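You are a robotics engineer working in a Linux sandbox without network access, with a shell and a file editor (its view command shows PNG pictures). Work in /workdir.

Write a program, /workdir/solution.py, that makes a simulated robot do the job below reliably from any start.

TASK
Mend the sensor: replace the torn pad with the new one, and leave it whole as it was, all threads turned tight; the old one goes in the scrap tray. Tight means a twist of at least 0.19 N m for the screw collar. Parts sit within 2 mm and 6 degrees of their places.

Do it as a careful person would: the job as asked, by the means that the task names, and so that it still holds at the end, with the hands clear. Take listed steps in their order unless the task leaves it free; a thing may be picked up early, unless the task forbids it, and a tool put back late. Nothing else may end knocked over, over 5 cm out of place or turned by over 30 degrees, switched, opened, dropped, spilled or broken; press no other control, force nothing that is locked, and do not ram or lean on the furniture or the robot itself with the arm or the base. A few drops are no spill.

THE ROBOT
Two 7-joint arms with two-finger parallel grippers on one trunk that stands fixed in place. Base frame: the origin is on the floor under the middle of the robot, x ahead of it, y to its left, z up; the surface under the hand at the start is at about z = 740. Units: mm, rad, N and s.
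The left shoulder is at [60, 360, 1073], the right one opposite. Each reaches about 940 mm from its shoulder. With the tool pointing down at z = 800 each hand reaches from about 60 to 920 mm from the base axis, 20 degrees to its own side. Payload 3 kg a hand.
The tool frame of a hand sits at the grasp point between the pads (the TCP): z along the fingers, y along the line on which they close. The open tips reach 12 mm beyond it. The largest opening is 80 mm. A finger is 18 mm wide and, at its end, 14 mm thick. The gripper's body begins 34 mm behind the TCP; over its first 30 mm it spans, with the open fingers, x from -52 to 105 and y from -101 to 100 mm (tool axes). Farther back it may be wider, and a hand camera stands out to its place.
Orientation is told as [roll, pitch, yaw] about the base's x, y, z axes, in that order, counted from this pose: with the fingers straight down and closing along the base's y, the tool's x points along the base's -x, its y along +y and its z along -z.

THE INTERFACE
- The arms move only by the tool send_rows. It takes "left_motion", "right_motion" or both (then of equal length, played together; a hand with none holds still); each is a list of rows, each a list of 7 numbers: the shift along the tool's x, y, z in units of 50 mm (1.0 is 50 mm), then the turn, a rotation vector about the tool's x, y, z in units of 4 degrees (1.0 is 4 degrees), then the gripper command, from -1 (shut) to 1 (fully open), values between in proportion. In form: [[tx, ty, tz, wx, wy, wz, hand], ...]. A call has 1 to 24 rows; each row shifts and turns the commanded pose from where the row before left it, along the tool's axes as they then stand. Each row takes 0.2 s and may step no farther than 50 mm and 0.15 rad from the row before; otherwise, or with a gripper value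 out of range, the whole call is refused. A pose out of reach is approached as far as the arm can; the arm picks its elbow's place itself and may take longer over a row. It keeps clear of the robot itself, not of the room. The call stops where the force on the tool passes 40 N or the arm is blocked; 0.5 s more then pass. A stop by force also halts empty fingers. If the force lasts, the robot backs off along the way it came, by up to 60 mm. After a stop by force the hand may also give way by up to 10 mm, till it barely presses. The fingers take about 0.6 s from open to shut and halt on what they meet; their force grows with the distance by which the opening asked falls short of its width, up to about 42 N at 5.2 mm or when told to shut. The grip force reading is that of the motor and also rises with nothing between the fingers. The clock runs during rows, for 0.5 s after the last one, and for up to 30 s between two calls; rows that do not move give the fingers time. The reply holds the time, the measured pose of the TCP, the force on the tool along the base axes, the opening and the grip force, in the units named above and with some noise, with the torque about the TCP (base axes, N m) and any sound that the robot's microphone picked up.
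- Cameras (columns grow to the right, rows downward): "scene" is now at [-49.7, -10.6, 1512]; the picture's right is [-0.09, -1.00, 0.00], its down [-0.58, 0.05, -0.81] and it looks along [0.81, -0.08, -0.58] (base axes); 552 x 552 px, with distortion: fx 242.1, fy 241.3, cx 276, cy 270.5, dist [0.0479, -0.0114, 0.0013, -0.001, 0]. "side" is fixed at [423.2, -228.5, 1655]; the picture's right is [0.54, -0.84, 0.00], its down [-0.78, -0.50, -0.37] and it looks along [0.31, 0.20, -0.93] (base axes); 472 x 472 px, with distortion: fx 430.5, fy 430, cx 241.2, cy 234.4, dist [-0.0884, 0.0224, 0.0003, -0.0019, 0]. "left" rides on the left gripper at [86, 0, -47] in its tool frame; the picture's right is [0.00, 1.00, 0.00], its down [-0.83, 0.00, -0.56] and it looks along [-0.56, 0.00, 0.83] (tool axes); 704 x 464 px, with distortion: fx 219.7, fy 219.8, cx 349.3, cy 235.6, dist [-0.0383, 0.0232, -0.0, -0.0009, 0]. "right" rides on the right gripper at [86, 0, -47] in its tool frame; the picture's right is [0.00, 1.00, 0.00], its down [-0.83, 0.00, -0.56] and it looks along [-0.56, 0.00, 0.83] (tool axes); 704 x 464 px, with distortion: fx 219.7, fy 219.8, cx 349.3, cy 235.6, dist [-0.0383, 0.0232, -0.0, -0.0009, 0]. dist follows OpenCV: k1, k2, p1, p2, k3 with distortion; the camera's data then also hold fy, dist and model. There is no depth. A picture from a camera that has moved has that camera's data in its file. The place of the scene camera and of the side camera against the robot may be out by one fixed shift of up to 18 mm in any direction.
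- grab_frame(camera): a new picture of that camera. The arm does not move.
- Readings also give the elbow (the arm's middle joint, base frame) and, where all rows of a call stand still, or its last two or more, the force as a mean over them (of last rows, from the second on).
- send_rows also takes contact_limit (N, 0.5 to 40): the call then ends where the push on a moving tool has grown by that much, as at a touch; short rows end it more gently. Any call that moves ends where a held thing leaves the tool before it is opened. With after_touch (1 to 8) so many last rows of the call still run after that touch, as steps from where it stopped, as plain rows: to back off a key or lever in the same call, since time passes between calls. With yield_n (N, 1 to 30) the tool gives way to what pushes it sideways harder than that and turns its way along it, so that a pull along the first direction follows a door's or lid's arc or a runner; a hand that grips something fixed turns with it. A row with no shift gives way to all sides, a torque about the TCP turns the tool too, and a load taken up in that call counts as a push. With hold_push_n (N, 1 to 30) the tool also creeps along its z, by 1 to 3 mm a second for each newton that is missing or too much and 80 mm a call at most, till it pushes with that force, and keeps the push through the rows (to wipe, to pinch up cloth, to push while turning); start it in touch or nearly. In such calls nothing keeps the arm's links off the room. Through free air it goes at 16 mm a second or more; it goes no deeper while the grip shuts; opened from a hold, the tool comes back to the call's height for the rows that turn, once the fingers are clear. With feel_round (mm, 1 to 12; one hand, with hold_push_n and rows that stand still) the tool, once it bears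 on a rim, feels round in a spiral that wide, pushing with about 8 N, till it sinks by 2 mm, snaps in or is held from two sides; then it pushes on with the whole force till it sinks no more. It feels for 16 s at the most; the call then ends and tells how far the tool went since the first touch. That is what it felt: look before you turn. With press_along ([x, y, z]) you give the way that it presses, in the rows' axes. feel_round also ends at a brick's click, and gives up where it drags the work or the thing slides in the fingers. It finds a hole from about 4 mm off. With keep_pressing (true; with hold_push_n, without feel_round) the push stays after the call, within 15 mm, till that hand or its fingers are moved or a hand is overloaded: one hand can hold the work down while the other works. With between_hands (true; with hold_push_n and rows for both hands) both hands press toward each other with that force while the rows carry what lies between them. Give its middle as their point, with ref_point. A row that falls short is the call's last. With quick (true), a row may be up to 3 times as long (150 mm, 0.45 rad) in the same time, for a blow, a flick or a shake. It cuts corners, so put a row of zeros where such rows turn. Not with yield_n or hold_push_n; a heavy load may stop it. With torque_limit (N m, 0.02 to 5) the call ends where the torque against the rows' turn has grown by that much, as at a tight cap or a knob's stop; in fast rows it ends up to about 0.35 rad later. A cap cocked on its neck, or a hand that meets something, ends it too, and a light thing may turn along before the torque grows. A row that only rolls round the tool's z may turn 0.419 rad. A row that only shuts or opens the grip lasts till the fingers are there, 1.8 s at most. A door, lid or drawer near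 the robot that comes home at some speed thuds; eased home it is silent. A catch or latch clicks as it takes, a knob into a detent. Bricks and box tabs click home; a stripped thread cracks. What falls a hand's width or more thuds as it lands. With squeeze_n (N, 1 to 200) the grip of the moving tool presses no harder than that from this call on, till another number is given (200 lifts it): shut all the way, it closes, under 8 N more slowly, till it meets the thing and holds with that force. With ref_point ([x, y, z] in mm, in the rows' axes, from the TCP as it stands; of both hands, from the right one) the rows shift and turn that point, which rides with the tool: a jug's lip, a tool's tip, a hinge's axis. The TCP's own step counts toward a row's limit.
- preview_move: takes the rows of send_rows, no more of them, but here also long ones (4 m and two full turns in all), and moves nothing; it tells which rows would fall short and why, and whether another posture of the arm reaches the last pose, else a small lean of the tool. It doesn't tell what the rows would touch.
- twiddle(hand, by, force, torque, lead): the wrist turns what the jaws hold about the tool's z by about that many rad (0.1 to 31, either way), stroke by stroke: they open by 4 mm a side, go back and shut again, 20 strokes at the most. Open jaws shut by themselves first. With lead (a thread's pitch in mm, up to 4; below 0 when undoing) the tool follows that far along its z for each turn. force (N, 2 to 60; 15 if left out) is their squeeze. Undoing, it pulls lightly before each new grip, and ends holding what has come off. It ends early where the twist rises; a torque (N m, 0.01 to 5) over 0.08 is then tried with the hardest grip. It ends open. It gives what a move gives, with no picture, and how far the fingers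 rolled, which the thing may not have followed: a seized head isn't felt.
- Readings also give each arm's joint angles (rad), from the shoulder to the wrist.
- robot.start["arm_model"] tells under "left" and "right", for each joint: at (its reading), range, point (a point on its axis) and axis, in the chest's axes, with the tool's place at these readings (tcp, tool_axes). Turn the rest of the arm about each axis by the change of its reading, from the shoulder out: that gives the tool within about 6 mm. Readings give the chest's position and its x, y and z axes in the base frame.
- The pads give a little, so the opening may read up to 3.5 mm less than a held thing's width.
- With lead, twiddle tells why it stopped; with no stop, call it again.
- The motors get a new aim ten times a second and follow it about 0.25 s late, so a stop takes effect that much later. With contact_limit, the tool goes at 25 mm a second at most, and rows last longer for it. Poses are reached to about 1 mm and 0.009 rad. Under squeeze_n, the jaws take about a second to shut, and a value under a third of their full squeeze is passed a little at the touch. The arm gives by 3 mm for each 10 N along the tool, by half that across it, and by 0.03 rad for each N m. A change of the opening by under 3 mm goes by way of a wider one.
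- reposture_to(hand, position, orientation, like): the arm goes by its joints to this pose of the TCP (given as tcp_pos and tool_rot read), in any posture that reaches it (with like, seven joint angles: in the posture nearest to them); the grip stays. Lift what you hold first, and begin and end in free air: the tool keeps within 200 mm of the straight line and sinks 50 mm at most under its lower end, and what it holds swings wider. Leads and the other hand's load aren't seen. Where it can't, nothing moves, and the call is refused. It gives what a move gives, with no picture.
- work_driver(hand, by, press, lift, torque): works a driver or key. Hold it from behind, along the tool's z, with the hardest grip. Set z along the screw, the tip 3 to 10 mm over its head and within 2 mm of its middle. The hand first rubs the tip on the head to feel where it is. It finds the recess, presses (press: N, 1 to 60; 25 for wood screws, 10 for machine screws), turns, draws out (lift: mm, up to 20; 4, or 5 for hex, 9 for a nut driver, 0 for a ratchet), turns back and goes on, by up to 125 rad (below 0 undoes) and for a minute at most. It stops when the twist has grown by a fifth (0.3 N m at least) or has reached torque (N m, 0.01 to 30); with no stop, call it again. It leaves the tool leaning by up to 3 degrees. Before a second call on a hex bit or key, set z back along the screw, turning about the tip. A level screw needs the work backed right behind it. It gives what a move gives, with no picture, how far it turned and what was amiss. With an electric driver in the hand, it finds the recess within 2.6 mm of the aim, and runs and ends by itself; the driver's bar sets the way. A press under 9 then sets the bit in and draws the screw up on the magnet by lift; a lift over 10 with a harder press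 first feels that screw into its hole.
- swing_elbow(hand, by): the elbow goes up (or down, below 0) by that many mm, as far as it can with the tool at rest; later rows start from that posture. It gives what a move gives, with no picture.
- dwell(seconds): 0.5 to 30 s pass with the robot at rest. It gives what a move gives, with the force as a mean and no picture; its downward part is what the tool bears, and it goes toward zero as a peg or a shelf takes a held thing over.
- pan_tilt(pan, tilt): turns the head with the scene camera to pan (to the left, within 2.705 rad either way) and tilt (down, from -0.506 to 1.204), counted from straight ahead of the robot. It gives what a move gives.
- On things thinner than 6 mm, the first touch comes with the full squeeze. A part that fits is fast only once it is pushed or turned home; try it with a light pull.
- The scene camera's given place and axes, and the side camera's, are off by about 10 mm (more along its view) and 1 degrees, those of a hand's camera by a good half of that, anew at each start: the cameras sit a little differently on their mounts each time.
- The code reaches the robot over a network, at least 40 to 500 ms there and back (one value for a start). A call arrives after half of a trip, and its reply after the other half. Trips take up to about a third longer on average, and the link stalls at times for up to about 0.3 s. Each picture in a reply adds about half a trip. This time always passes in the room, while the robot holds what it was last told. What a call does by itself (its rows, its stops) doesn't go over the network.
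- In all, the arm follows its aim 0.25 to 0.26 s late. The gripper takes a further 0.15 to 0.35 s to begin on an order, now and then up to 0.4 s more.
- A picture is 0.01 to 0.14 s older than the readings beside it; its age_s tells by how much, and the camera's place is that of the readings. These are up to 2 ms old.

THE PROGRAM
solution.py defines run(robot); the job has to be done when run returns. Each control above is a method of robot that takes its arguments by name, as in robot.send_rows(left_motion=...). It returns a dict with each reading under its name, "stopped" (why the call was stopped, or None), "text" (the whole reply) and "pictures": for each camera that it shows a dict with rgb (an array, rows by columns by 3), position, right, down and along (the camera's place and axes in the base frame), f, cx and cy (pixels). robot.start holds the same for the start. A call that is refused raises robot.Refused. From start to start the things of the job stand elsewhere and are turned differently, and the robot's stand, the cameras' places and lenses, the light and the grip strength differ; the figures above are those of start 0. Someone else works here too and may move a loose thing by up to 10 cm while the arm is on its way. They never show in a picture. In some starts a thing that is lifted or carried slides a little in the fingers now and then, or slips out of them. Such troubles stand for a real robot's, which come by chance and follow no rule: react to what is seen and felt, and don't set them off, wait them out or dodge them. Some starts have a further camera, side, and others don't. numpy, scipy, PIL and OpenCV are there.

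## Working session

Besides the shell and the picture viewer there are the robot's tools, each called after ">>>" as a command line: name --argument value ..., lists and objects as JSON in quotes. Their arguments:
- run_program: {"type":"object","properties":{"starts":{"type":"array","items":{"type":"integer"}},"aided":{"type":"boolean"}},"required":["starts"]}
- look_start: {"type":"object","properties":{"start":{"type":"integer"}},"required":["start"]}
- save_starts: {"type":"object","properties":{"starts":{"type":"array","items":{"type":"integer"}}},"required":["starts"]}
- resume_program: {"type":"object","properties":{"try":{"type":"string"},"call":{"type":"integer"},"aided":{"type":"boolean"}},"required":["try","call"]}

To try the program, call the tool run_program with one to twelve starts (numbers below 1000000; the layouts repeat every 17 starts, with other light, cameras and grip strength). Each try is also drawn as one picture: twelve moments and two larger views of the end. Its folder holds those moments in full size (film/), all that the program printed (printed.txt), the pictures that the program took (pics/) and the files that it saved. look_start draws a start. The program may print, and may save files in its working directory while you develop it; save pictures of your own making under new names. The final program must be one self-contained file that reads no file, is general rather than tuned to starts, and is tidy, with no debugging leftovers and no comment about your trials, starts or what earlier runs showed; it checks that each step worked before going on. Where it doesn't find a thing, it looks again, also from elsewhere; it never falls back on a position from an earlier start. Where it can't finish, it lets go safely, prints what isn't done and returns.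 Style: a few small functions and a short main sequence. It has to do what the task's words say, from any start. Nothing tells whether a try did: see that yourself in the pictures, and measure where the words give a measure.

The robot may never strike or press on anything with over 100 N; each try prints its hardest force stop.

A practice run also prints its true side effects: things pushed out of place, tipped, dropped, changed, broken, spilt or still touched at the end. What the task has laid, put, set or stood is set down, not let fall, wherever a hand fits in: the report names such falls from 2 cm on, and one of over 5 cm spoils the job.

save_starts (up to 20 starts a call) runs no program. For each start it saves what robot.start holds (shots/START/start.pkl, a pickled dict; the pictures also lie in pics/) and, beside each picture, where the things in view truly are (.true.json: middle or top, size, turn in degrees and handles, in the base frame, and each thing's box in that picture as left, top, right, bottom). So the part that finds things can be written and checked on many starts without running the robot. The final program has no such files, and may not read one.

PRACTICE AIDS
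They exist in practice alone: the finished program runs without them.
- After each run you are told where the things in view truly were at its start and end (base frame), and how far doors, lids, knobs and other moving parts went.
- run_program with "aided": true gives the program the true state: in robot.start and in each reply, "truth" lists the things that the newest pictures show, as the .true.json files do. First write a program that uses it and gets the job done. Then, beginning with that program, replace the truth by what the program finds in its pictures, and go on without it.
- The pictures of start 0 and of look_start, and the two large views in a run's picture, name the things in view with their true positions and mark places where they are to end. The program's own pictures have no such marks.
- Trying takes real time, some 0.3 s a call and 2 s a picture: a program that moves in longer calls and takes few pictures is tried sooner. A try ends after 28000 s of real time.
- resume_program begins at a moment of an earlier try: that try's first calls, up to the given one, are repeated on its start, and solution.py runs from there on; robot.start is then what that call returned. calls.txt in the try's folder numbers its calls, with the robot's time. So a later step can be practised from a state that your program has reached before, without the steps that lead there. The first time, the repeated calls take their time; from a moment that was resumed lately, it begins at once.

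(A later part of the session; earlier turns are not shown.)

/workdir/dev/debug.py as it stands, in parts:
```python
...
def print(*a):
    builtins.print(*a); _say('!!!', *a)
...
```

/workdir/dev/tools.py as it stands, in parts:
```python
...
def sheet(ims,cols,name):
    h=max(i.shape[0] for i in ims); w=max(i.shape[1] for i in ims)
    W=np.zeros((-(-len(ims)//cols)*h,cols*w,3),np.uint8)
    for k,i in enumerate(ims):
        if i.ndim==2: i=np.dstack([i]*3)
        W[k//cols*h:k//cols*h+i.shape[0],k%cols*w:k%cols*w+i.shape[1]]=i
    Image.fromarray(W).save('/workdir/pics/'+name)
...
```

>>> run_program --starts '[114,115,116,117,118,119,120,121,122,123,124,125]'

```text
start 114: the program ran to its end; ended at 588 s after 316 calls; force stops 0; side effects: none; picture: runs/031_start114/film.png
truly, at the start (base frame, mm): new pad middle [745.0, -62.0, 755.0], turned 63.0 degrees; clamp ring middle [720.0, 50.0, 810.0], turned -90.0 degrees; screw collar middle [720.0, 50.0, 802.0], turned -90.0 degrees; torn pad middle [720.0, 50.0, 807.0], turned -90.0 degrees; scrap top [692.0, 321.0, 744.0], turned -91.0 degrees; spares dish middle [624.0, -89.0, 747.0], turned -53.0 degrees; scrap tray middle [692.0, 321.0, 754.0], turned -91.0 degrees; cradle bracket middle [480.0, -10.0, 760.0], turned 92.0 degrees; touch sensor leaflet middle [955.0, -3.0, 873.0], turned -92.0 degrees
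truly, at the end (base frame, mm): new pad middle [719.0, 50.0, 807.0], turned 3.0 degrees; clamp ring middle [719.0, 50.0, 810.0], turned -91.0 degrees; screw collar middle [720.0, 50.0, 802.0], turned 56.0 degrees; torn pad middle [694.0, 322.0, 759.0], turned -90.0 degrees; scrap top [692.0, 321.0, 744.0], turned -91.0 degrees
Trouble: the screw collar is not rightly between the fingers.
The sensor is mended.

start 115: the program ran to its end; ended at 502 s after 295 calls; force stops 0; side effects: none; picture: runs/031_start115/film.png
truly, at the start (base frame, mm): new pad middle [770.0, -165.0, 755.0], turned -106.0 degrees; clamp ring middle [670.0, 0.0, 810.0], turned -90.0 degrees; screw collar middle [670.0, 0.0, 802.0], turned -90.0 degrees; torn pad middle [670.0, 0.0, 807.0], turned -90.0 degrees; scrap top [805.0, 247.0, 744.0], turned -117.0 degrees; spares dish middle [553.0, -106.0, 747.0], turned -110.0 degrees; cradle bracket middle [430.0, -60.0, 760.0], turned 92.0 degrees; touch sensor leaflet middle [938.0, -81.0, 873.0], turned -92.0 degrees
truly, at the end (base frame, mm): new pad middle [670.0, 0.0, 807.0], turned -107.0 degrees; clamp ring middle [671.0, 1.0, 810.0], turned -89.0 degrees; screw collar middle [670.0, 0.0, 802.0], turned -51.0 degrees; torn pad middle [806.0, 246.0, 759.0], turned -89.0 degrees; scrap top [805.0, 247.0, 744.0], turned -117.0 degrees
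The sensor is mended.

start 116: the program ran to its end; ended at 539 s after 312 calls; force stops 0; side effects: none; picture: runs/031_start116/film.png
truly, at the start (base frame, mm): new pad middle [673.0, -198.0, 755.0], turned -14.0 degrees; clamp ring middle [670.0, 50.0, 810.0], turned -90.0 degrees; screw collar middle [670.0, 50.0, 802.0], turned -90.0 degrees; torn pad middle [670.0, 50.0, 807.0], turned -90.0 degrees; scrap top [613.0, 233.0, 744.0], turned -116.0 degrees; spares dish middle [552.0, -77.0, 747.0], turned -73.0 degrees; scrap tray middle [613.0, 233.0, 754.0], turned -116.0 degrees; cradle bracket middle [430.0, -10.0, 760.0], turned 91.0 degrees
truly, at the end (base frame, mm): new pad middle [670.0, 50.0, 807.0], turned -15.0 degrees; clamp ring middle [669.0, 50.0, 810.0], turned -91.0 degrees; screw collar middle [670.0, 50.0, 802.0], turned -49.0 degrees; torn pad middle [614.0, 232.0, 759.0], turned -95.0 degrees; scrap top [613.0, 233.0, 744.0], turned -116.0 degrees
Trouble: the screw collar is not rightly between the fingers.
The sensor is mended.

start 117: the program ran to its end; ended at 482 s after 299 calls; force stops 0; side effects: none; picture: runs/031_start117/film.png
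truly, at the start (base frame, mm): new pad middle [576.0, 19.0, 755.0], turned 106.0 degrees; clamp ring middle [670.0, 0.0, 810.0], turned -90.0 degrees; screw collar middle [670.0, 0.0, 802.0], turned -90.0 degrees; torn pad middle [670.0, 0.0, 807.0], turned -90.0 degrees; scrap top [686.0, 156.0, 744.0], turned -93.0 degrees; spares dish middle [734.0, -176.0, 747.0], turned -67.0 degrees; cradle bracket middle [430.0, -60.0, 760.0], turned 91.0 degrees; scrap tray middle [686.0, 156.0, 754.0], turned -93.0 degrees; touch sensor leaflet middle [973.0, 63.0, 873.0], turned -88.0 degrees
truly, at the end (base frame, mm): new pad middle [670.0, 0.0, 807.0], turned 107.0 degrees; clamp ring middle [670.0, 0.0, 810.0], turned -90.0 degrees; screw collar middle [670.0, 0.0, 802.0], turned -44.0 degrees; torn pad middle [689.0, 158.0, 759.0], turned -90.0 degrees; scrap top [686.0, 156.0, 744.0], turned -93.0 degrees
The sensor is mended.

start 118: the program ran to its end; ended at 468 s after 292 calls; force stops 0; side effects: none; picture: runs/031_start118/film.png
truly, at the start (base frame, mm): new pad middle [777.0, -176.0, 755.0], turned -37.0 degrees; clamp ring middle [670.0, -50.0, 810.0], turned -90.0 degrees; screw collar middle [670.0, -50.0, 802.0], turned -90.0 degrees; torn pad middle [670.0, -50.0, 807.0], turned -90.0 degrees; scrap top [721.0, 221.0, 744.0], turned -65.0 degrees; spares dish middle [561.0, -168.0, 747.0], turned -79.0 degrees; cradle bracket middle [430.0, -110.0, 760.0], turned 92.0 degrees; scrap tray middle [721.0, 221.0, 754.0], turned -65.0 degrees
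truly, at the end (base frame, mm): new pad middle [670.0, -50.0, 807.0], turned -52.0 degrees; clamp ring middle [670.0, -50.0, 810.0], turned -90.0 degrees; screw collar middle [670.0, -50.0, 802.0], turned -43.0 degrees; torn pad middle [723.0, 220.0, 759.0], turned -90.0 degrees; scrap top [721.0, 221.0, 744.0], turned -65.0 degrees
The sensor is mended.

start 119: the program ran to its end; ended at 600 s after 296 calls; force stops 0; side effects: none; picture: runs/031_start119/film.png
truly, at the start (base frame, mm): new pad middle [783.0, -282.0, 755.0], turned 145.0 degrees; clamp ring middle [720.0, -150.0, 810.0], turned -90.0 degrees; screw collar middle [720.0, -150.0, 802.0], turned -90.0 degrees; torn pad middle [720.0, -150.0, 807.0], turned -90.0 degrees; scrap top [698.0, 128.0, 744.0], turned -62.0 degrees; cradle bracket middle [480.0, -210.0, 760.0], turned 92.0 degrees; spares dish middle [592.0, -343.0, 747.0], turned -81.0 degrees; scrap tray middle [698.0, 128.0, 754.0], turned -62.0 degrees
truly, at the end (base frame, mm): new pad middle [720.0, -150.0, 807.0], turned 144.0 degrees; clamp ring middle [720.0, -150.0, 810.0], turned -90.0 degrees; screw collar middle [720.0, -150.0, 802.0], turned -45.0 degrees; torn pad middle [699.0, 126.0, 759.0], turned -90.0 degrees; scrap top [698.0, 128.0, 744.0], turned -62.0 degrees; spares dish middle [592.0, -343.0, 747.0], turned -81.0 degrees
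The sensor is mended.

start 120: the program ran to its end; ended at 496 s after 307 calls; force stops 0; side effects: none; picture: runs/031_start120/film.png
truly, at the start (base frame, mm): new pad middle [534.0, 44.0, 755.0], turned 128.0 degrees; clamp ring middle [670.0, 50.0, 810.0], turned -90.0 degrees; screw collar middle [670.0, 50.0, 802.0], turned -90.0 degrees; torn pad middle [670.0, 50.0, 807.0], turned -90.0 degrees; scrap top [586.0, 260.0, 744.0], turned -94.0 degrees; scrap tray middle [586.0, 260.0, 754.0], turned -94.0 degrees; spares dish middle [656.0, -140.0, 747.0], turned -90.0 degrees; cradle bracket middle [430.0, -10.0, 760.0], turned 91.0 degrees; touch sensor leaflet middle [928.0, 58.0, 873.0], turned -108.0 degrees
truly, at the end (base frame, mm): new pad middle [670.0, 50.0, 807.0], turned 128.0 degrees; clamp ring middle [669.0, 50.0, 810.0], turned -90.0 degrees; screw collar middle [670.0, 50.0, 802.0], turned -87.0 degrees; torn pad middle [588.0, 261.0, 759.0], turned -101.0 degrees; scrap top [586.0, 260.0, 744.0], turned -94.0 degrees
Trouble: the screw collar is no longer where it was seen.
The sensor is mended.

start 121: the program ran to its end; ended at 558 s after 320 calls; force stops 0; side effects: none; picture: runs/031_start121/film.png
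truly, at the start (base frame, mm): new pad middle [832.0, -226.0, 755.0], turned 126.0 degrees; clamp ring middle [770.0, -50.0, 810.0], turned -90.0 degrees; screw collar middle [770.0, -50.0, 802.0], turned -90.0 degrees; torn pad middle [770.0, -50.0, 807.0], turned -90.0 degrees; scrap top [762.0, 180.0, 744.0], turned -65.0 degrees; scrap tray middle [762.0, 180.0, 754.0], turned -65.0 degrees; spares dish middle [668.0, -251.0, 747.0], turned -75.0 degrees; cradle bracket middle [530.0, -110.0, 760.0], turned 91.0 degrees
truly, at the end (base frame, mm): new pad middle [770.0, -50.0, 807.0], turned 126.0 degrees; clamp ring middle [769.0, -49.0, 810.0], turned -90.0 degrees; screw collar middle [770.0, -50.0, 802.0], turned -44.0 degrees; torn pad middle [764.0, 179.0, 759.0], turned -134.0 degrees; scrap top [762.0, 180.0, 744.0], turned -65.0 degrees
Trouble: the torn pad was lost from sight.
The sensor is mended.

start 122: the program ran to its end; ended at 490 s after 301 calls; force stops 0; side effects: none; picture: runs/031_start122/film.png
truly, at the start (base frame, mm): new pad middle [521.0, -44.0, 755.0], turned -67.0 degrees; clamp ring middle [670.0, -50.0, 810.0], turned -90.0 degrees; screw collar middle [670.0, -50.0, 802.0], turned -90.0 degrees; torn pad middle [670.0, -50.0, 807.0], turned -90.0 degrees; scrap top [671.0, 227.0, 744.0], turned -107.0 degrees; cradle bracket middle [430.0, -110.0, 760.0], turned 91.0 degrees; spares dish middle [688.0, -260.0, 747.0], turned -92.0 degrees; scrap tray middle [671.0, 227.0, 754.0], turned -107.0 degrees
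truly, at the end (base frame, mm): new pad middle [670.0, -50.0, 807.0], turned -67.0 degrees; clamp ring middle [670.0, -50.0, 810.0], turned -90.0 degrees; screw collar middle [670.0, -50.0, 802.0], turned -47.0 degrees; torn pad middle [672.0, 228.0, 759.0], turned -90.0 degrees; scrap top [671.0, 227.0, 744.0], turned -107.0 degrees
The sensor is mended.

start 123: the program ran to its end; ended at 471 s after 290 calls; force stops 0; side effects: none; picture: runs/031_start123/film.png
truly, at the start (base frame, mm): new pad middle [558.0, 93.0, 755.0], turned -40.0 degrees; clamp ring middle [670.0, 50.0, 810.0], turned -90.0 degrees; screw collar middle [670.0, 50.0, 802.0], turned -90.0 degrees; torn pad middle [670.0, 50.0, 807.0], turned -90.0 degrees; scrap top [575.0, 292.0, 744.0], turned -124.0 degrees; scrap tray middle [575.0, 292.0, 754.0], turned -124.0 degrees; cradle bracket middle [430.0, -10.0, 760.0], turned 91.0 degrees; spares dish middle [704.0, -110.0, 747.0], turned -89.0 degrees; touch sensor leaflet middle [860.0, 172.0, 873.0], turned -92.0 degrees
truly, at the end (base frame, mm): new pad middle [670.0, 50.0, 807.0], turned -39.0 degrees; clamp ring middle [670.0, 50.0, 810.0], turned -90.0 degrees; screw collar middle [670.0, 50.0, 802.0], turned -44.0 degrees; torn pad middle [576.0, 292.0, 759.0], turned -90.0 degrees; scrap top [575.0, 292.0, 744.0], turned -124.0 degrees; scrap tray middle [575.0, 292.0, 754.0], turned -124.0 degrees
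The sensor is mended.

start 124: the program ran to its end; ended at 487 s after 259 calls; force stops 0; side effects: none; picture: runs/031_start124/film.png
truly, at the start (base frame, mm): new pad middle [571.0, -419.0, 755.0], turned -170.0 degrees; clamp ring middle [720.0, -150.0, 810.0], turned -90.0 degrees; screw collar middle [720.0, -150.0, 802.0], turned -90.0 degrees; torn pad middle [720.0, -150.0, 807.0], turned -90.0 degrees; scrap top [622.0, -36.0, 744.0], turned -117.0 degrees; scrap tray middle [622.0, -36.0, 754.0], turned -117.0 degrees; cradle bracket middle [480.0, -210.0, 760.0], turned 92.0 degrees; spares dish middle [670.0, -284.0, 747.0], turned -99.0 degrees
truly, at the end (base frame, mm): new pad middle [720.0, -150.0, 807.0], turned -168.0 degrees; clamp ring middle [719.0, -150.0, 810.0], turned -88.0 degrees; screw collar middle [720.0, -150.0, 802.0], turned -44.0 degrees; torn pad middle [624.0, -36.0, 759.0], turned -90.0 degrees; scrap top [622.0, -36.0, 744.0], turned -117.0 degrees
The sensor is mended.

start 125: the program ran to its end; ended at 647 s after 356 calls; force stops 0; side effects: none; picture: runs/031_start125/film.png
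truly, at the start (base frame, mm): new pad middle [791.0, -60.0, 755.0], turned -16.0 degrees; clamp ring middle [720.0, 0.0, 810.0], turned -90.0 degrees; screw collar middle [720.0, 0.0, 802.0], turned -90.0 degrees; torn pad middle [720.0, 0.0, 807.0], turned -90.0 degrees; scrap top [655.0, 165.0, 744.0], turned -104.0 degrees; spares dish middle [615.0, -193.0, 747.0], turned -70.0 degrees; scrap tray middle [655.0, 165.0, 754.0], turned -104.0 degrees; cradle bracket middle [480.0, -60.0, 760.0], turned 91.0 degrees
truly, at the end (base frame, mm): new pad middle [720.0, 0.0, 807.0], turned -15.0 degrees; clamp ring middle [719.0, 0.0, 810.0], turned 0.0 degrees; screw collar middle [720.0, 0.0, 802.0], turned -45.0 degrees; torn pad middle [657.0, 165.0, 759.0], turned -90.0 degrees; scrap top [655.0, 165.0, 744.0], turned -104.0 degrees
Trouble: the clamp ring is no longer where it was seen.
The sensor is mended.
```

```bash
cd /workdir && cat > dev/contact.py <<'E'
import sys,glob,cv2,numpy as np
from PIL import Image
sys.path.insert(0,'/workdir/dev')
from tools import sheet
run=sys.argv[1]; a,b=int(sys.argv[2]),int(sys.argv[3]); cols=int(sys.argv[4]) if len(sys.argv)>4 else 5
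fs=sorted((f for f in glob.glob(f'/workdir/runs/{run}/pics/*.png') if '/000_' not in f),key=lambda f:int(f.split('/')[-1].split('_')[0]))
calls=[l.split() for l in open(f'/workdir/runs/{run}/calls.txt') if 'grab_frame' in l]
ims=[]
for f,c in zip(fs,calls):
    if a<=int(c[0])<=b:
        im=np.array(Image.open(f).convert('RGB'))[60:420,110:594]
        w=1400//cols; im=cv2.resize(im,(w,int(w*360/484)),interpolation=cv2.INTER_AREA)
        cv2.putText(im,f'{c[0]} {c[1]}s',(4,14),cv2.FONT_HERSHEY_SIMPLEX,0.45,(255,255,0),1); ims.append(im)
sheet(ims,cols,'contact.png'); print(len(fs),len(calls),len(ims))
E
python3 dev/contact.py 031_start114 20 400 8
```

```text
58 58 52
```

View /workdir/pics/contact.png

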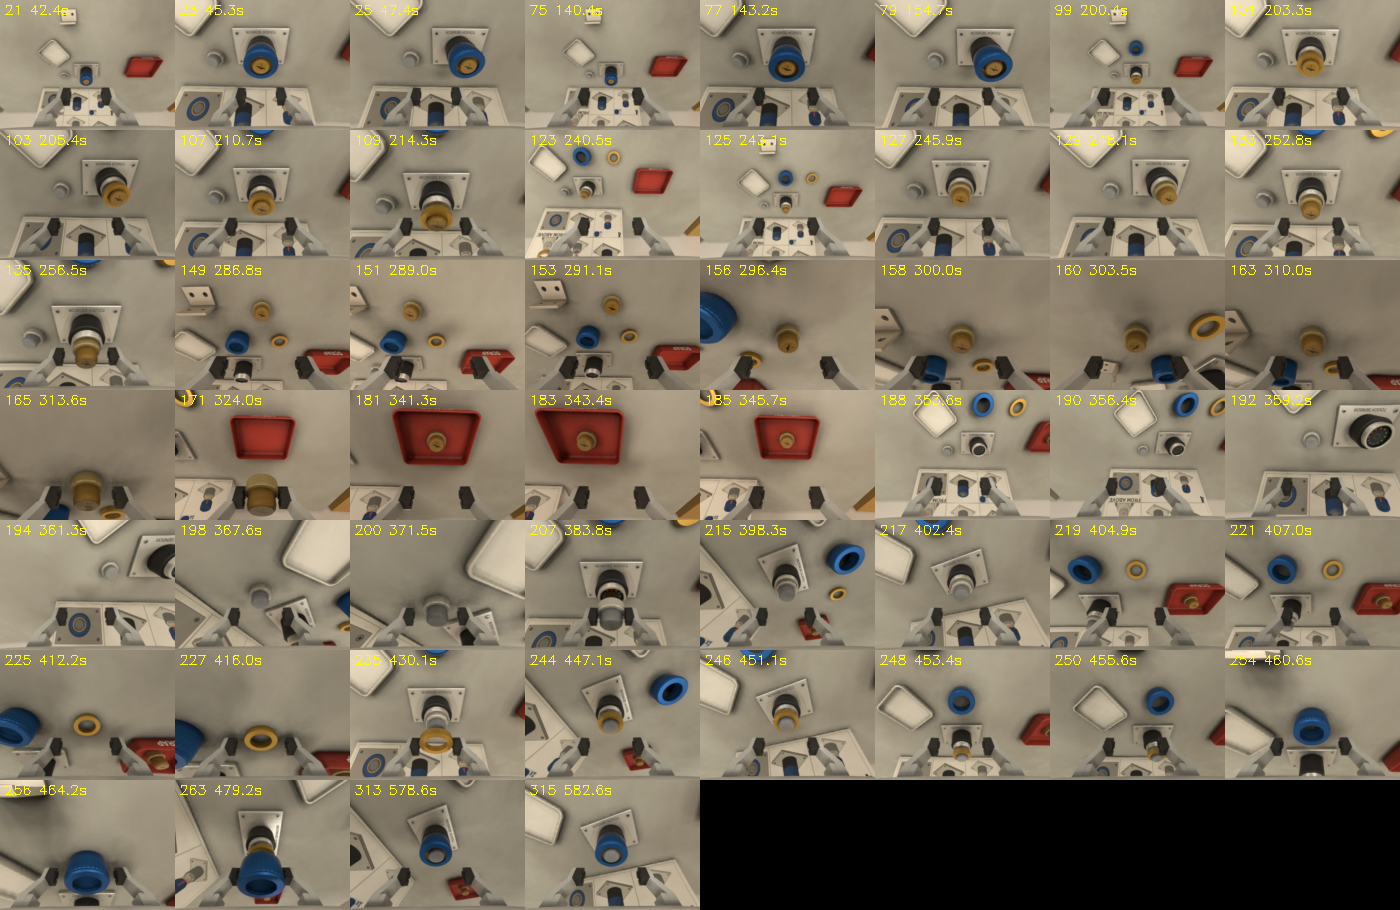

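```bash
cd /workdir && python3 dev/contact.py 031_start121 70 200 8 && cp pics/contact.png pics/c121.png && python3 dev/contact.py 031_start116 20 400 10 && cp pics/contact.png pics/c116.png && python3 dev/contact.py 027_start106 70 400 10 && cp pics/contact.png pics/c106.png
```

```text
65 65 37
58 58 52
59 59 50
```

View /workdir/pics/c121.png

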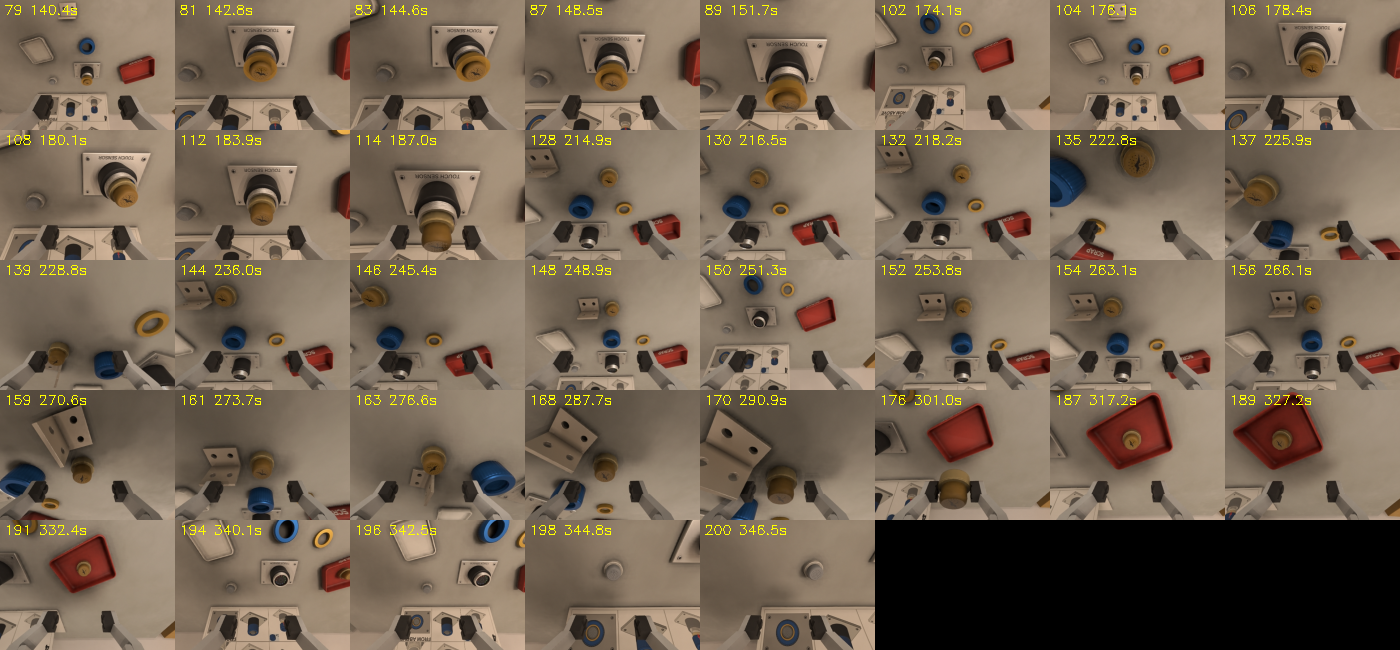

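View /workdir/pics/c116.png

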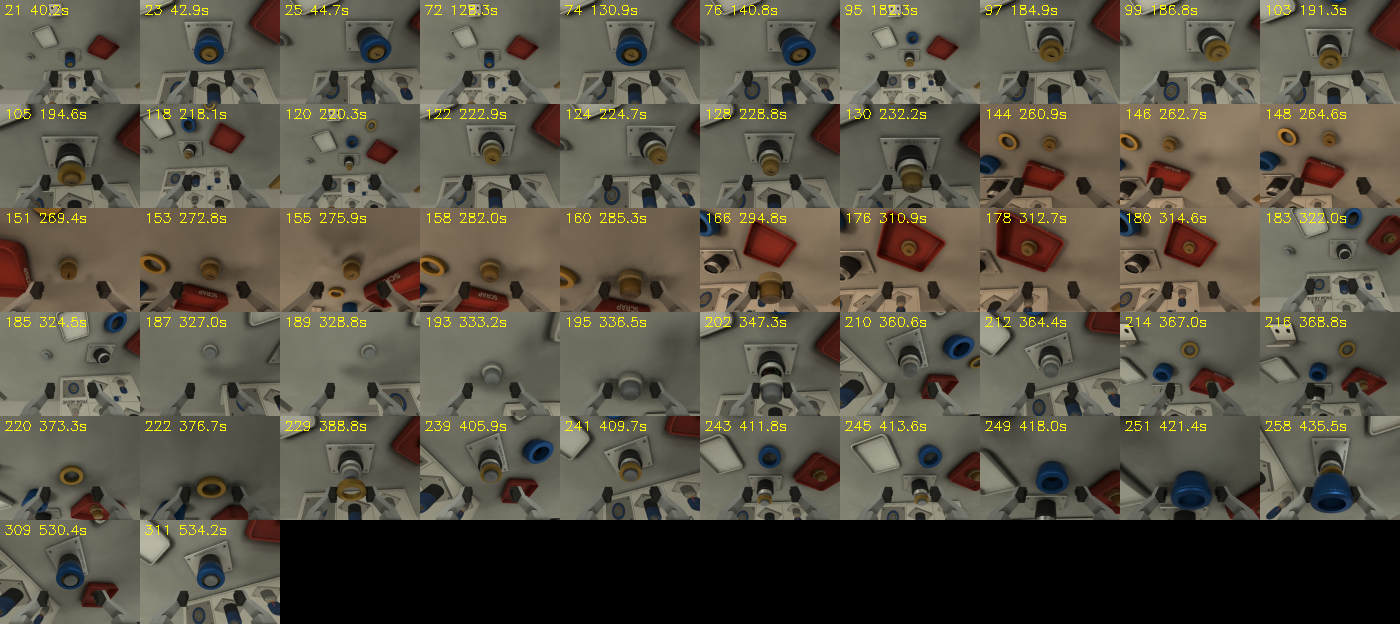

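View /workdir/pics/c106.png

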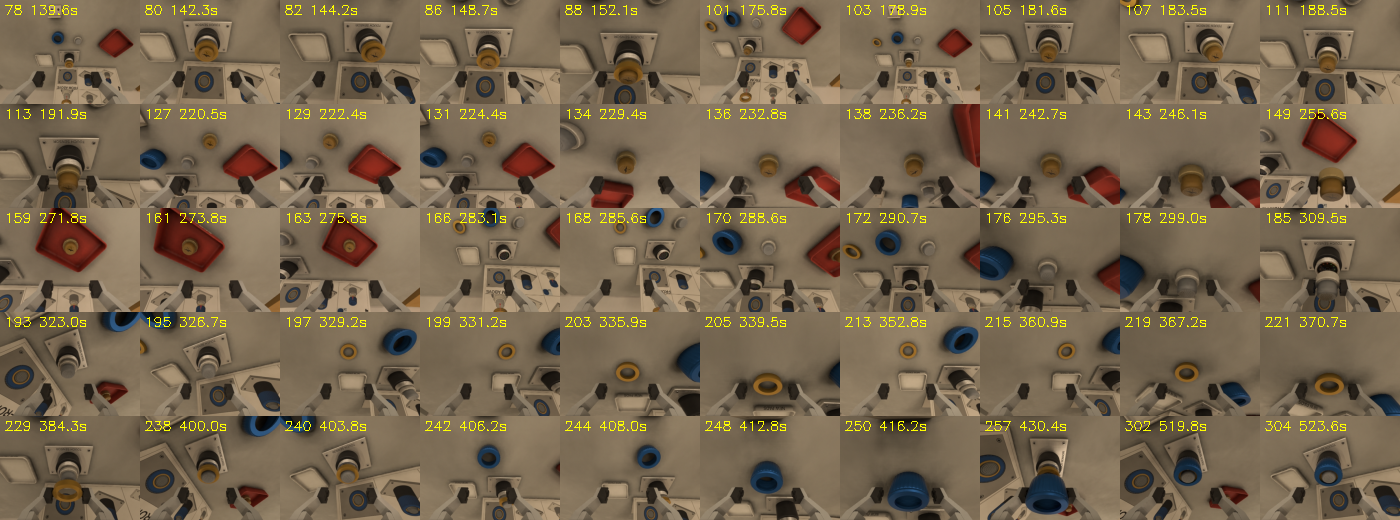

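>>> run_program --starts '[126,127,128,129,130,131,132,133,134,135,136,137]'

```text
start 126: the program ran to its end; ended at 500 s after 295 calls; force stops 0; side effects: none; picture: runs/032_start126/film.png
truly, at the start (base frame, mm): new pad middle [774.0, -51.0, 755.0], turned -140.0 degrees; clamp ring middle [670.0, 50.0, 810.0], turned -90.0 degrees; screw collar middle [670.0, 50.0, 802.0], turned -90.0 degrees; torn pad middle [670.0, 50.0, 807.0], turned -90.0 degrees; scrap top [649.0, 229.0, 744.0], turned -64.0 degrees; scrap tray middle [649.0, 229.0, 754.0], turned -64.0 degrees; spares dish middle [590.0, -100.0, 747.0], turned -105.0 degrees; cradle bracket middle [430.0, -10.0, 760.0], turned 92.0 degrees; touch sensor leaflet middle [973.0, -40.0, 873.0], turned -91.0 degrees
truly, at the end (base frame, mm): new pad middle [670.0, 50.0, 807.0], turned -170.0 degrees; clamp ring middle [669.0, 50.0, 810.0], turned -90.0 degrees; screw collar middle [670.0, 50.0, 802.0], turned -46.0 degrees; torn pad middle [650.0, 231.0, 759.0], turned -90.0 degrees; scrap top [649.0, 229.0, 744.0], turned -64.0 degrees
The sensor is mended.

start 127: the program ran to its end; ended at 563 s after 277 calls; force stops 0; side effects: none; picture: runs/032_start127/film.png
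truly, at the start (base frame, mm): new pad middle [722.0, -274.0, 755.0], turned 48.0 degrees; clamp ring middle [670.0, -150.0, 810.0], turned -90.0 degrees; screw collar middle [670.0, -150.0, 802.0], turned -90.0 degrees; torn pad middle [670.0, -150.0, 807.0], turned -90.0 degrees; scrap top [653.0, 50.0, 744.0], turned -98.0 degrees; spares dish middle [607.0, -313.0, 747.0], turned -90.0 degrees; cradle bracket middle [430.0, -210.0, 760.0], turned 91.0 degrees; scrap tray middle [653.0, 50.0, 754.0], turned -98.0 degrees
truly, at the end (base frame, mm): new pad middle [670.0, -150.0, 807.0], turned 3.0 degrees; clamp ring middle [669.0, -150.0, 810.0], turned -90.0 degrees; screw collar middle [670.0, -150.0, 802.0], turned -64.0 degrees; torn pad middle [653.0, 49.0, 759.0], turned -90.0 degrees; scrap top [653.0, 50.0, 744.0], turned -98.0 degrees; spares dish middle [607.0, -313.0, 747.0], turned -90.0 degrees
Trouble: the new pad is no longer where it was seen.
The sensor is mended.

start 128: the program ran to its end; ended at 528 s after 268 calls; force stops 0; side effects: none; picture: runs/032_start128/film.png
truly, at the start (base frame, mm): new pad middle [548.0, -194.0, 755.0], turned -25.0 degrees; clamp ring middle [670.0, -100.0, 810.0], turned -90.0 degrees; screw collar middle [670.0, -100.0, 802.0], turned -90.0 degrees; torn pad middle [670.0, -100.0, 807.0], turned -90.0 degrees; scrap top [651.0, 51.0, 744.0], turned -94.0 degrees; scrap tray middle [651.0, 51.0, 754.0], turned -94.0 degrees; cradle bracket middle [430.0, -160.0, 760.0], turned 92.0 degrees; spares dish middle [654.0, -335.0, 747.0], turned -73.0 degrees; touch sensor leaflet middle [882.0, -43.0, 873.0], turned -91.0 degrees
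truly, at the end (base frame, mm): new pad middle [669.0, -100.0, 807.0], turned -25.0 degrees; clamp ring middle [670.0, -100.0, 810.0], turned -89.0 degrees; screw collar middle [670.0, -100.0, 802.0], turned -47.0 degrees; torn pad middle [653.0, 49.0, 759.0], turned -89.0 degrees; scrap top [651.0, 51.0, 744.0], turned -94.0 degrees; spares dish middle [654.0, -335.0, 747.0], turned -73.0 degrees
The sensor is mended.

start 129: the program ran to its end; ended at 833 s after 423 calls; force stops 0; side effects: none; picture: runs/032_start129/film.png
truly, at the start (base frame, mm): new pad middle [740.0, -239.0, 755.0], turned 176.0 degrees; clamp ring middle [670.0, -150.0, 810.0], turned -90.0 degrees; screw collar middle [670.0, -150.0, 802.0], turned -90.0 degrees; torn pad middle [670.0, -150.0, 807.0], turned -90.0 degrees; scrap top [743.0, 48.0, 744.0], turned -77.0 degrees; spares dish middle [594.0, -321.0, 747.0], turned -111.0 degrees; cradle bracket middle [430.0, -210.0, 760.0], turned 92.0 degrees; scrap tray middle [743.0, 48.0, 754.0], turned -77.0 degrees
truly, at the end (base frame, mm): new pad middle [670.0, -150.0, 807.0], turned 176.0 degrees; clamp ring middle [670.0, -150.0, 810.0], turned -85.0 degrees; screw collar middle [670.0, -150.0, 802.0], turned -46.0 degrees; torn pad middle [744.0, 48.0, 759.0], turned -81.0 degrees; scrap top [743.0, 48.0, 744.0], turned -77.0 degrees; spares dish middle [594.0, -321.0, 747.0], turned -111.0 degrees; roller middle [590.0, 825.0, 770.0], turned -90.0 degrees
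Trouble: the clamp ring is not rightly between the fingers.
Trouble: the clamp ring is no longer where it was seen.
Trouble: the clamp ring is not rightly between the fingers.
Trouble: stopped in row 7 (right hand): the held thing left the tool; the commanded pose is now the measured one.
The sensor is mended.

start 130: the program ran to its end; ended at 475 s after 286 calls; force stops 0; side effects: none; picture: runs/032_start130/film.png
truly, at the start (base frame, mm): new pad middle [540.0, -172.0, 755.0], turned 154.0 degrees; clamp ring middle [670.0, -150.0, 810.0], turned -90.0 degrees; screw collar middle [670.0, -150.0, 802.0], turned -90.0 degrees; torn pad middle [670.0, -150.0, 807.0], turned -90.0 degrees; scrap top [661.0, 24.0, 744.0], turned -71.0 degrees; cradle bracket middle [430.0, -210.0, 760.0], turned 92.0 degrees; spares dish middle [608.0, -361.0, 747.0], turned -110.0 degrees; scrap tray middle [661.0, 24.0, 754.0], turned -71.0 degrees
truly, at the end (base frame, mm): new pad middle [671.0, -150.0, 807.0], turned 154.0 degrees; clamp ring middle [671.0, -151.0, 810.0], turned -130.0 degrees; screw collar middle [670.0, -150.0, 802.0], turned -44.0 degrees; torn pad middle [663.0, 23.0, 759.0], turned -90.0 degrees; scrap top [661.0, 24.0, 744.0], turned -71.0 degrees; spares dish middle [608.0, -361.0, 747.0], turned -110.0 degrees; roller middle [590.0, 825.0, 770.0], turned -90.0 degrees
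Trouble: stopped in row 7 (right hand): the held thing left the tool; the commanded pose is now the measured one.
The sensor is mended.

start 131: the program ran to its end; ended at 468 s after 293 calls; force stops 0; side effects: none; picture: runs/032_start131/film.png
truly, at the start (base frame, mm): new pad middle [745.0, -62.0, 755.0], turned 63.0 degrees; clamp ring middle [720.0, 50.0, 810.0], turned -90.0 degrees; screw collar middle [720.0, 50.0, 802.0], turned -90.0 degrees; torn pad middle [720.0, 50.0, 807.0], turned -90.0 degrees; scrap top [692.0, 321.0, 744.0], turned -91.0 degrees; spares dish middle [624.0, -89.0, 747.0], turned -53.0 degrees; scrap tray middle [692.0, 321.0, 754.0], turned -91.0 degrees; cradle bracket middle [480.0, -10.0, 760.0], turned 92.0 degrees; touch sensor leaflet middle [955.0, -3.0, 873.0], turned -92.0 degrees
truly, at the end (base frame, mm): new pad middle [719.0, 50.0, 807.0], turned 3.0 degrees; clamp ring middle [719.0, 49.0, 810.0], turned -91.0 degrees; screw collar middle [720.0, 50.0, 802.0], turned -44.0 degrees; torn pad middle [696.0, 322.0, 759.0], turned -89.0 degrees; scrap top [692.0, 321.0, 744.0], turned -91.0 degrees
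The sensor is mended.

start 132: the program ran to its end; ended at 476 s after 297 calls; force stops 0; side effects: none; picture: runs/032_start132/film.png
truly, at the start (base frame, mm): new pad middle [770.0, -166.0, 755.0], turned -106.0 degrees; clamp ring middle [670.0, 0.0, 810.0], turned -90.0 degrees; screw collar middle [670.0, 0.0, 802.0], turned -90.0 degrees; torn pad middle [670.0, 0.0, 807.0], turned -90.0 degrees; scrap top [805.0, 246.0, 744.0], turned -117.0 degrees; spares dish middle [553.0, -106.0, 747.0], turned -110.0 degrees; cradle bracket middle [430.0, -60.0, 760.0], turned 91.0 degrees; scrap tray middle [805.0, 246.0, 754.0], turned -117.0 degrees
truly, at the end (base frame, mm): new pad middle [669.0, 0.0, 807.0], turned -107.0 degrees; clamp ring middle [669.0, 0.0, 810.0], turned -90.0 degrees; screw collar middle [670.0, 0.0, 802.0], turned -46.0 degrees; torn pad middle [806.0, 245.0, 759.0], turned -89.0 degrees; scrap top [805.0, 246.0, 744.0], turned -117.0 degrees
The sensor is mended.

start 133: the program ran to its end; ended at 1558 s after 496 calls; force stops 0; side effects: none; picture: runs/032_start133/film.png
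truly, at the start (base frame, mm): new pad middle [673.0, -198.0, 755.0], turned -14.0 degrees; clamp ring middle [670.0, 50.0, 810.0], turned -90.0 degrees; screw collar middle [670.0, 50.0, 802.0], turned -90.0 degrees; torn pad middle [670.0, 50.0, 807.0], turned -90.0 degrees; scrap top [613.0, 233.0, 744.0], turned -116.0 degrees; scrap tray middle [613.0, 233.0, 754.0], turned -116.0 degrees; spares dish middle [552.0, -77.0, 747.0], turned -73.0 degrees; cradle bracket middle [430.0, -10.0, 760.0], turned 91.0 degrees
truly, at the end (base frame, mm): new pad middle [673.0, -198.0, 755.0], turned -14.0 degrees; clamp ring middle [503.0, 100.0, 744.0], turned 11.0 degrees; screw collar middle [458.0, 208.0, 756.0], turned 169.0 degrees; torn pad middle [661.0, 53.0, 811.0], turned -95.0 degrees; scrap top [613.0, 233.0, 744.0], turned -116.0 degrees; scrap tray middle [613.0, 233.0, 754.0], turned -116.0 degrees; cradle bracket middle [430.0, -10.0, 760.0], turned 91.0 degrees; spares dish middle [552.0, -77.0, 747.0], turned -73.0 degrees; touch sensor leaflet middle [912.0, 69.0, 873.0], turned -87.0 degrees
Trouble: the screw collar met something on its way down.
Trouble: the torn pad was not found.
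Trouble: the torn pad was not found.
Trouble: the torn pad was not found.
Trouble: the torn pad was not found.
Trouble: the torn pad was not found.
Trouble: the torn pad was not found.
Gave up: it went wrong too often.
Not done: put the torn pad in the tray, fit the new pad, fit the ring, screw the collar tight.

start 134: the program ran to its end; ended at 696 s after 361 calls; force stops 0; side effects: none; picture: runs/032_start134/film.png
truly, at the start (base frame, mm): new pad middle [576.0, 19.0, 755.0], turned 106.0 degrees; clamp ring middle [670.0, 0.0, 810.0], turned -90.0 degrees; screw collar middle [670.0, 0.0, 802.0], turned -90.0 degrees; torn pad middle [670.0, 0.0, 807.0], turned -90.0 degrees; scrap top [686.0, 156.0, 744.0], turned -93.0 degrees; cradle bracket middle [430.0, -60.0, 760.0], turned 92.0 degrees; spares dish middle [734.0, -176.0, 747.0], turned -67.0 degrees; scrap tray middle [686.0, 156.0, 754.0], turned -93.0 degrees
truly, at the end (base frame, mm): new pad middle [670.0, 0.0, 807.0], turned 108.0 degrees; clamp ring middle [669.0, -1.0, 810.0], turned -88.0 degrees; screw collar middle [670.0, 0.0, 802.0], turned -165.0 degrees; torn pad middle [688.0, 156.0, 759.0], turned -89.0 degrees; scrap top [686.0, 156.0, 744.0], turned -93.0 degrees
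Trouble: stopped in row 10 (right hand): the held thing left the tool; the commanded pose is now the measured one.
The sensor is mended.

start 135: the program ran to its end; ended at 553 s after 308 calls; force stops 0; side effects: none; picture: runs/032_start135/film.png
truly, at the start (base frame, mm): new pad middle [777.0, -176.0, 755.0], turned -37.0 degrees; clamp ring middle [670.0, -50.0, 810.0], turned -90.0 degrees; screw collar middle [670.0, -50.0, 802.0], turned -90.0 degrees; torn pad middle [670.0, -50.0, 807.0], turned -90.0 degrees; scrap top [721.0, 221.0, 744.0], turned -65.0 degrees; spares dish middle [561.0, -169.0, 747.0], turned -79.0 degrees; cradle bracket middle [430.0, -110.0, 760.0], turned 91.0 degrees; scrap tray middle [721.0, 221.0, 754.0], turned -65.0 degrees; touch sensor leaflet middle [958.0, -97.0, 873.0], turned -100.0 degrees
truly, at the end (base frame, mm): new pad middle [670.0, -51.0, 807.0], turned -50.0 degrees; clamp ring middle [670.0, -51.0, 810.0], turned -89.0 degrees; screw collar middle [670.0, -50.0, 802.0], turned -89.0 degrees; torn pad middle [722.0, 220.0, 759.0], turned -90.0 degrees; scrap top [721.0, 221.0, 744.0], turned -65.0 degrees
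Trouble: the screw collar is no longer where it was seen.
The sensor is mended.

start 136: the program ran to its end; ended at 592 s after 294 calls; force stops 0; side effects: none; picture: runs/032_start136/film.png
truly, at the start (base frame, mm): new pad middle [783.0, -282.0, 755.0], turned 145.0 degrees; clamp ring middle [720.0, -150.0, 810.0], turned -90.0 degrees; screw collar middle [720.0, -150.0, 802.0], turned -90.0 degrees; torn pad middle [720.0, -150.0, 807.0], turned -90.0 degrees; scrap top [698.0, 128.0, 744.0], turned -62.0 degrees; spares dish middle [592.0, -343.0, 747.0], turned -81.0 degrees; cradle bracket middle [480.0, -210.0, 760.0], turned 92.0 degrees; scrap tray middle [698.0, 128.0, 754.0], turned -62.0 degrees; touch sensor leaflet middle [934.0, -184.0, 873.0], turned -89.0 degrees
truly, at the end (base frame, mm): new pad middle [720.0, -150.0, 807.0], turned 146.0 degrees; clamp ring middle [720.0, -149.0, 810.0], turned -90.0 degrees; screw collar middle [720.0, -150.0, 802.0], turned -44.0 degrees; torn pad middle [700.0, 128.0, 759.0], turned -90.0 degrees; scrap top [698.0, 128.0, 744.0], turned -62.0 degrees; spares dish middle [592.0, -343.0, 747.0], turned -81.0 degrees
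The sensor is mended.

start 137: the program ran to its end; ended at 566 s after 292 calls; force stops 0; side effects: none; picture: runs/032_start137/film.png
truly, at the start (base frame, mm): new pad middle [534.0, 44.0, 755.0], turned 128.0 degrees; clamp ring middle [670.0, 50.0, 810.0], turned -90.0 degrees; screw collar middle [670.0, 50.0, 802.0], turned -90.0 degrees; torn pad middle [670.0, 50.0, 807.0], turned -90.0 degrees; scrap top [586.0, 260.0, 744.0], turned -94.0 degrees; cradle bracket middle [430.0, -10.0, 760.0], turned 92.0 degrees; spares dish middle [656.0, -140.0, 747.0], turned -90.0 degrees; scrap tray middle [586.0, 260.0, 754.0], turned -94.0 degrees
truly, at the end (base frame, mm): new pad middle [670.0, 50.0, 807.0], turned 128.0 degrees; clamp ring middle [669.0, 49.0, 810.0], turned -90.0 degrees; screw collar middle [670.0, 50.0, 802.0], turned -44.0 degrees; torn pad middle [590.0, 260.0, 759.0], turned -90.0 degrees; scrap top [586.0, 260.0, 744.0], turned -94.0 degrees; scrap tray middle [586.0, 260.0, 754.0], turned -94.0 degrees
The sensor is mended.
```

```bash
cd /workdir && python3 dev/contact.py 032_start133 20 175 7 && grep -n . runs/032_start133/calls.txt | sed -n 60,150p | cut -d: -f2 | sed 's/ s send_rows//; s/ s grab_frame/ PIC/' | tr '\n' ';'
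```

```text
142 142 24
60 114.8;61 115.9;62 118.2;63 119.6;64 122.3;65 124.6;66 126.3;67 130.2;68 131.5;69 135.0;70 136.8;71 137.9;72 139.0;73 140.9;74 142.8;75 143.0 PIC;76 145.2;77 150.7;78 152.1;79 153.4;80 155.4;81 157.3;82 157.6 PIC;83 159.8;84 160.0 PIC;85 161.8;86 172.1 PIC;87 175.9;88 178.2;89 179.7;90 179.9 PIC;91 183.2;92 183.4 PIC;93 185.2;94 188.0;95 191.9;96 193.8;97 196.2;98 197.9;99 199.8;100 201.9;101 203.8;102 204.9;103 207.0;104 209.4;105 209.6 PIC;106 212.2;107 212.4 PIC;108 214.1;109 214.4 PIC;110 216.6;111 216.8 PIC;112 218.7;113 219.4 PIC;114 221.8;115 222.0 PIC;116 223.7;117 224.0 PIC;118 226.0;119 227.6;120 229.1;121 229.3 PIC;122 232.7;123 232.9 PIC;124 234.6;125 237.9;126 240.8;127 242.9;128 245.1;129 245.3 PIC;130 247.4;131 248.9;132 250.8;133 253.1;134 255.2;135 257.4;136 259.5;137 261.4;138 262.5;139 264.8;140 266.2;141 266.4 PIC;142 268.0;143 274.8 PIC;144 278.6;145 280.1;146 281.6;147 281.8 PIC;148 285.2;149 285.4 PIC;150 287.4;
```

View /workdir/pics/contact.png

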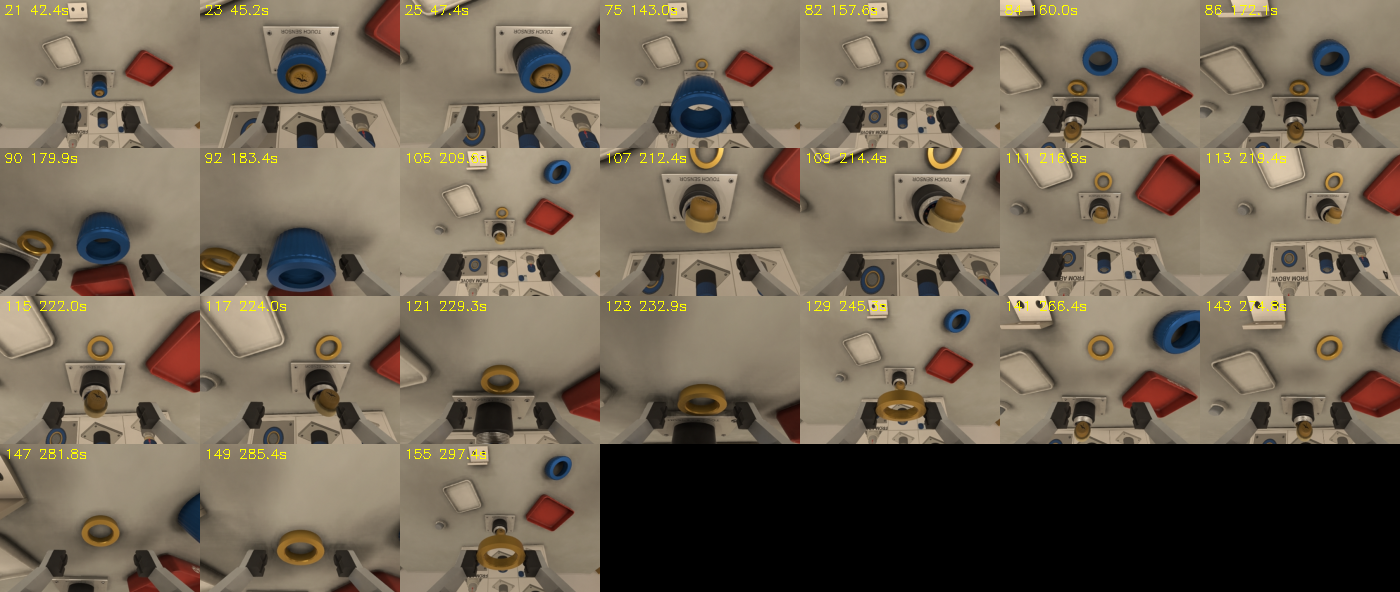

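```bash
cd /workdir && cat > dev/probe.py <<'E'
def run(robot):
    s = robot.start
    print({k: s[k] for k in ('right_tcp_pos','right_tool_rot','right_wrist_force','right_grip_width','stopped','time_s') if k in s})
    r = robot.grab_frame(camera='right')
    for t in r.get('truth', []):
        if t['name'] in ('screw collar','clamp ring','torn pad','new pad'): print(t['name'], t.get('centre'), t.get('tilt'))
E
cp dev/probe.py solution.py
```

```text
(no output)
```

>>> resume_program --try "032_start133" --call 65 --aided true

```text
start 133: the program ran to its end; ended at 125 s after 1 calls; force stops 0; side effects: ts collar is still touched; picture: runs/033_start133/film.png
truly, at the start (base frame, mm): new pad middle [673.0, -198.0, 755.0], turned -14.0 degrees; clamp ring middle [670.0, 50.0, 810.0], turned -90.0 degrees; screw collar middle [670.0, 50.0, 802.0], turned -90.0 degrees; torn pad middle [670.0, 50.0, 807.0], turned -90.0 degrees; scrap top [613.0, 233.0, 744.0], turned -116.0 degrees; scrap tray middle [613.0, 233.0, 754.0], turned -116.0 degrees; spares dish middle [552.0, -77.0, 747.0], turned -73.0 degrees; cradle bracket middle [430.0, -10.0, 760.0], turned 91.0 degrees
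truly, at the end (base frame, mm): new pad middle [673.0, -198.0, 755.0], turned -14.0 degrees; clamp ring middle [670.0, 50.0, 810.0], turned -90.0 degrees; screw collar middle [670.0, 50.0, 809.0], turned -50.0 degrees; torn pad middle [670.0, 50.0, 807.0], turned -90.0 degrees; scrap top [613.0, 233.0, 744.0], turned -116.0 degrees; spares dish middle [552.0, -77.0, 747.0], turned -73.0 degrees; scrap tray middle [613.0, 233.0, 754.0], turned -116.0 degrees; touch sensor leaflet middle [912.0, 69.0, 873.0], turned -87.0 degrees; cradle bracket middle [430.0, -10.0, 760.0], turned 91.0 degrees
{'right_tcp_pos': [670.3, 50.4, 809.5], 'right_tool_rot': [-0.004, 0.002, 1.571], 'right_wrist_force': [0.1, 0.2, -0.9], 'right_grip_width': 57.4, 'stopped': None, 'time_s': 124.6}
new pad [673.0, -198.0, 755.0] 0
clamp ring [670.0, 50.0, 810.0] 0
screw collar [670.0, 50.0, 808.0] 0
torn pad [670.0, 50.0, 807.0] 0
```

>>> resume_program --try "032_start133" --call 66 --aided true

```text
start 133: the program ran to its end; ended at 127 s after 1 calls; force stops 0; side effects: ts collar is still touched; picture: runs/034_start133/film.png
truly, at the start (base frame, mm): new pad middle [673.0, -198.0, 755.0], turned -14.0 degrees; clamp ring middle [670.0, 50.0, 810.0], turned -90.0 degrees; screw collar middle [670.0, 50.0, 802.0], turned -90.0 degrees; torn pad middle [670.0, 50.0, 807.0], turned -90.0 degrees; scrap top [613.0, 233.0, 744.0], turned -116.0 degrees; scrap tray middle [613.0, 233.0, 754.0], turned -116.0 degrees; spares dish middle [552.0, -77.0, 747.0], turned -73.0 degrees; cradle bracket middle [430.0, -10.0, 760.0], turned 91.0 degrees
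truly, at the end (base frame, mm): new pad middle [673.0, -198.0, 755.0], turned -14.0 degrees; screw collar middle [670.0, 50.0, 814.0], turned -50.0 degrees; torn pad middle [670.0, 50.0, 807.0], turned -90.0 degrees; scrap top [613.0, 233.0, 744.0], turned -116.0 degrees; spares dish middle [552.0, -77.0, 747.0], turned -73.0 degrees; scrap tray middle [613.0, 233.0, 754.0], turned -116.0 degrees; touch sensor leaflet middle [912.0, 69.0, 873.0], turned -87.0 degrees; cradle bracket middle [430.0, -10.0, 760.0], turned 91.0 degrees
{'right_tcp_pos': [670.2, 50.4, 816.1], 'right_tool_rot': [-0.003, 0.0, 1.567], 'right_wrist_force': [-0.2, -0.1, -0.8], 'right_grip_width': 57.8, 'stopped': None, 'time_s': 126.3}
new pad [673.0, -198.0, 755.0] 0
screw collar [670.0, 50.0, 814.0] 0
torn pad [670.0, 50.0, 807.0] 0
```

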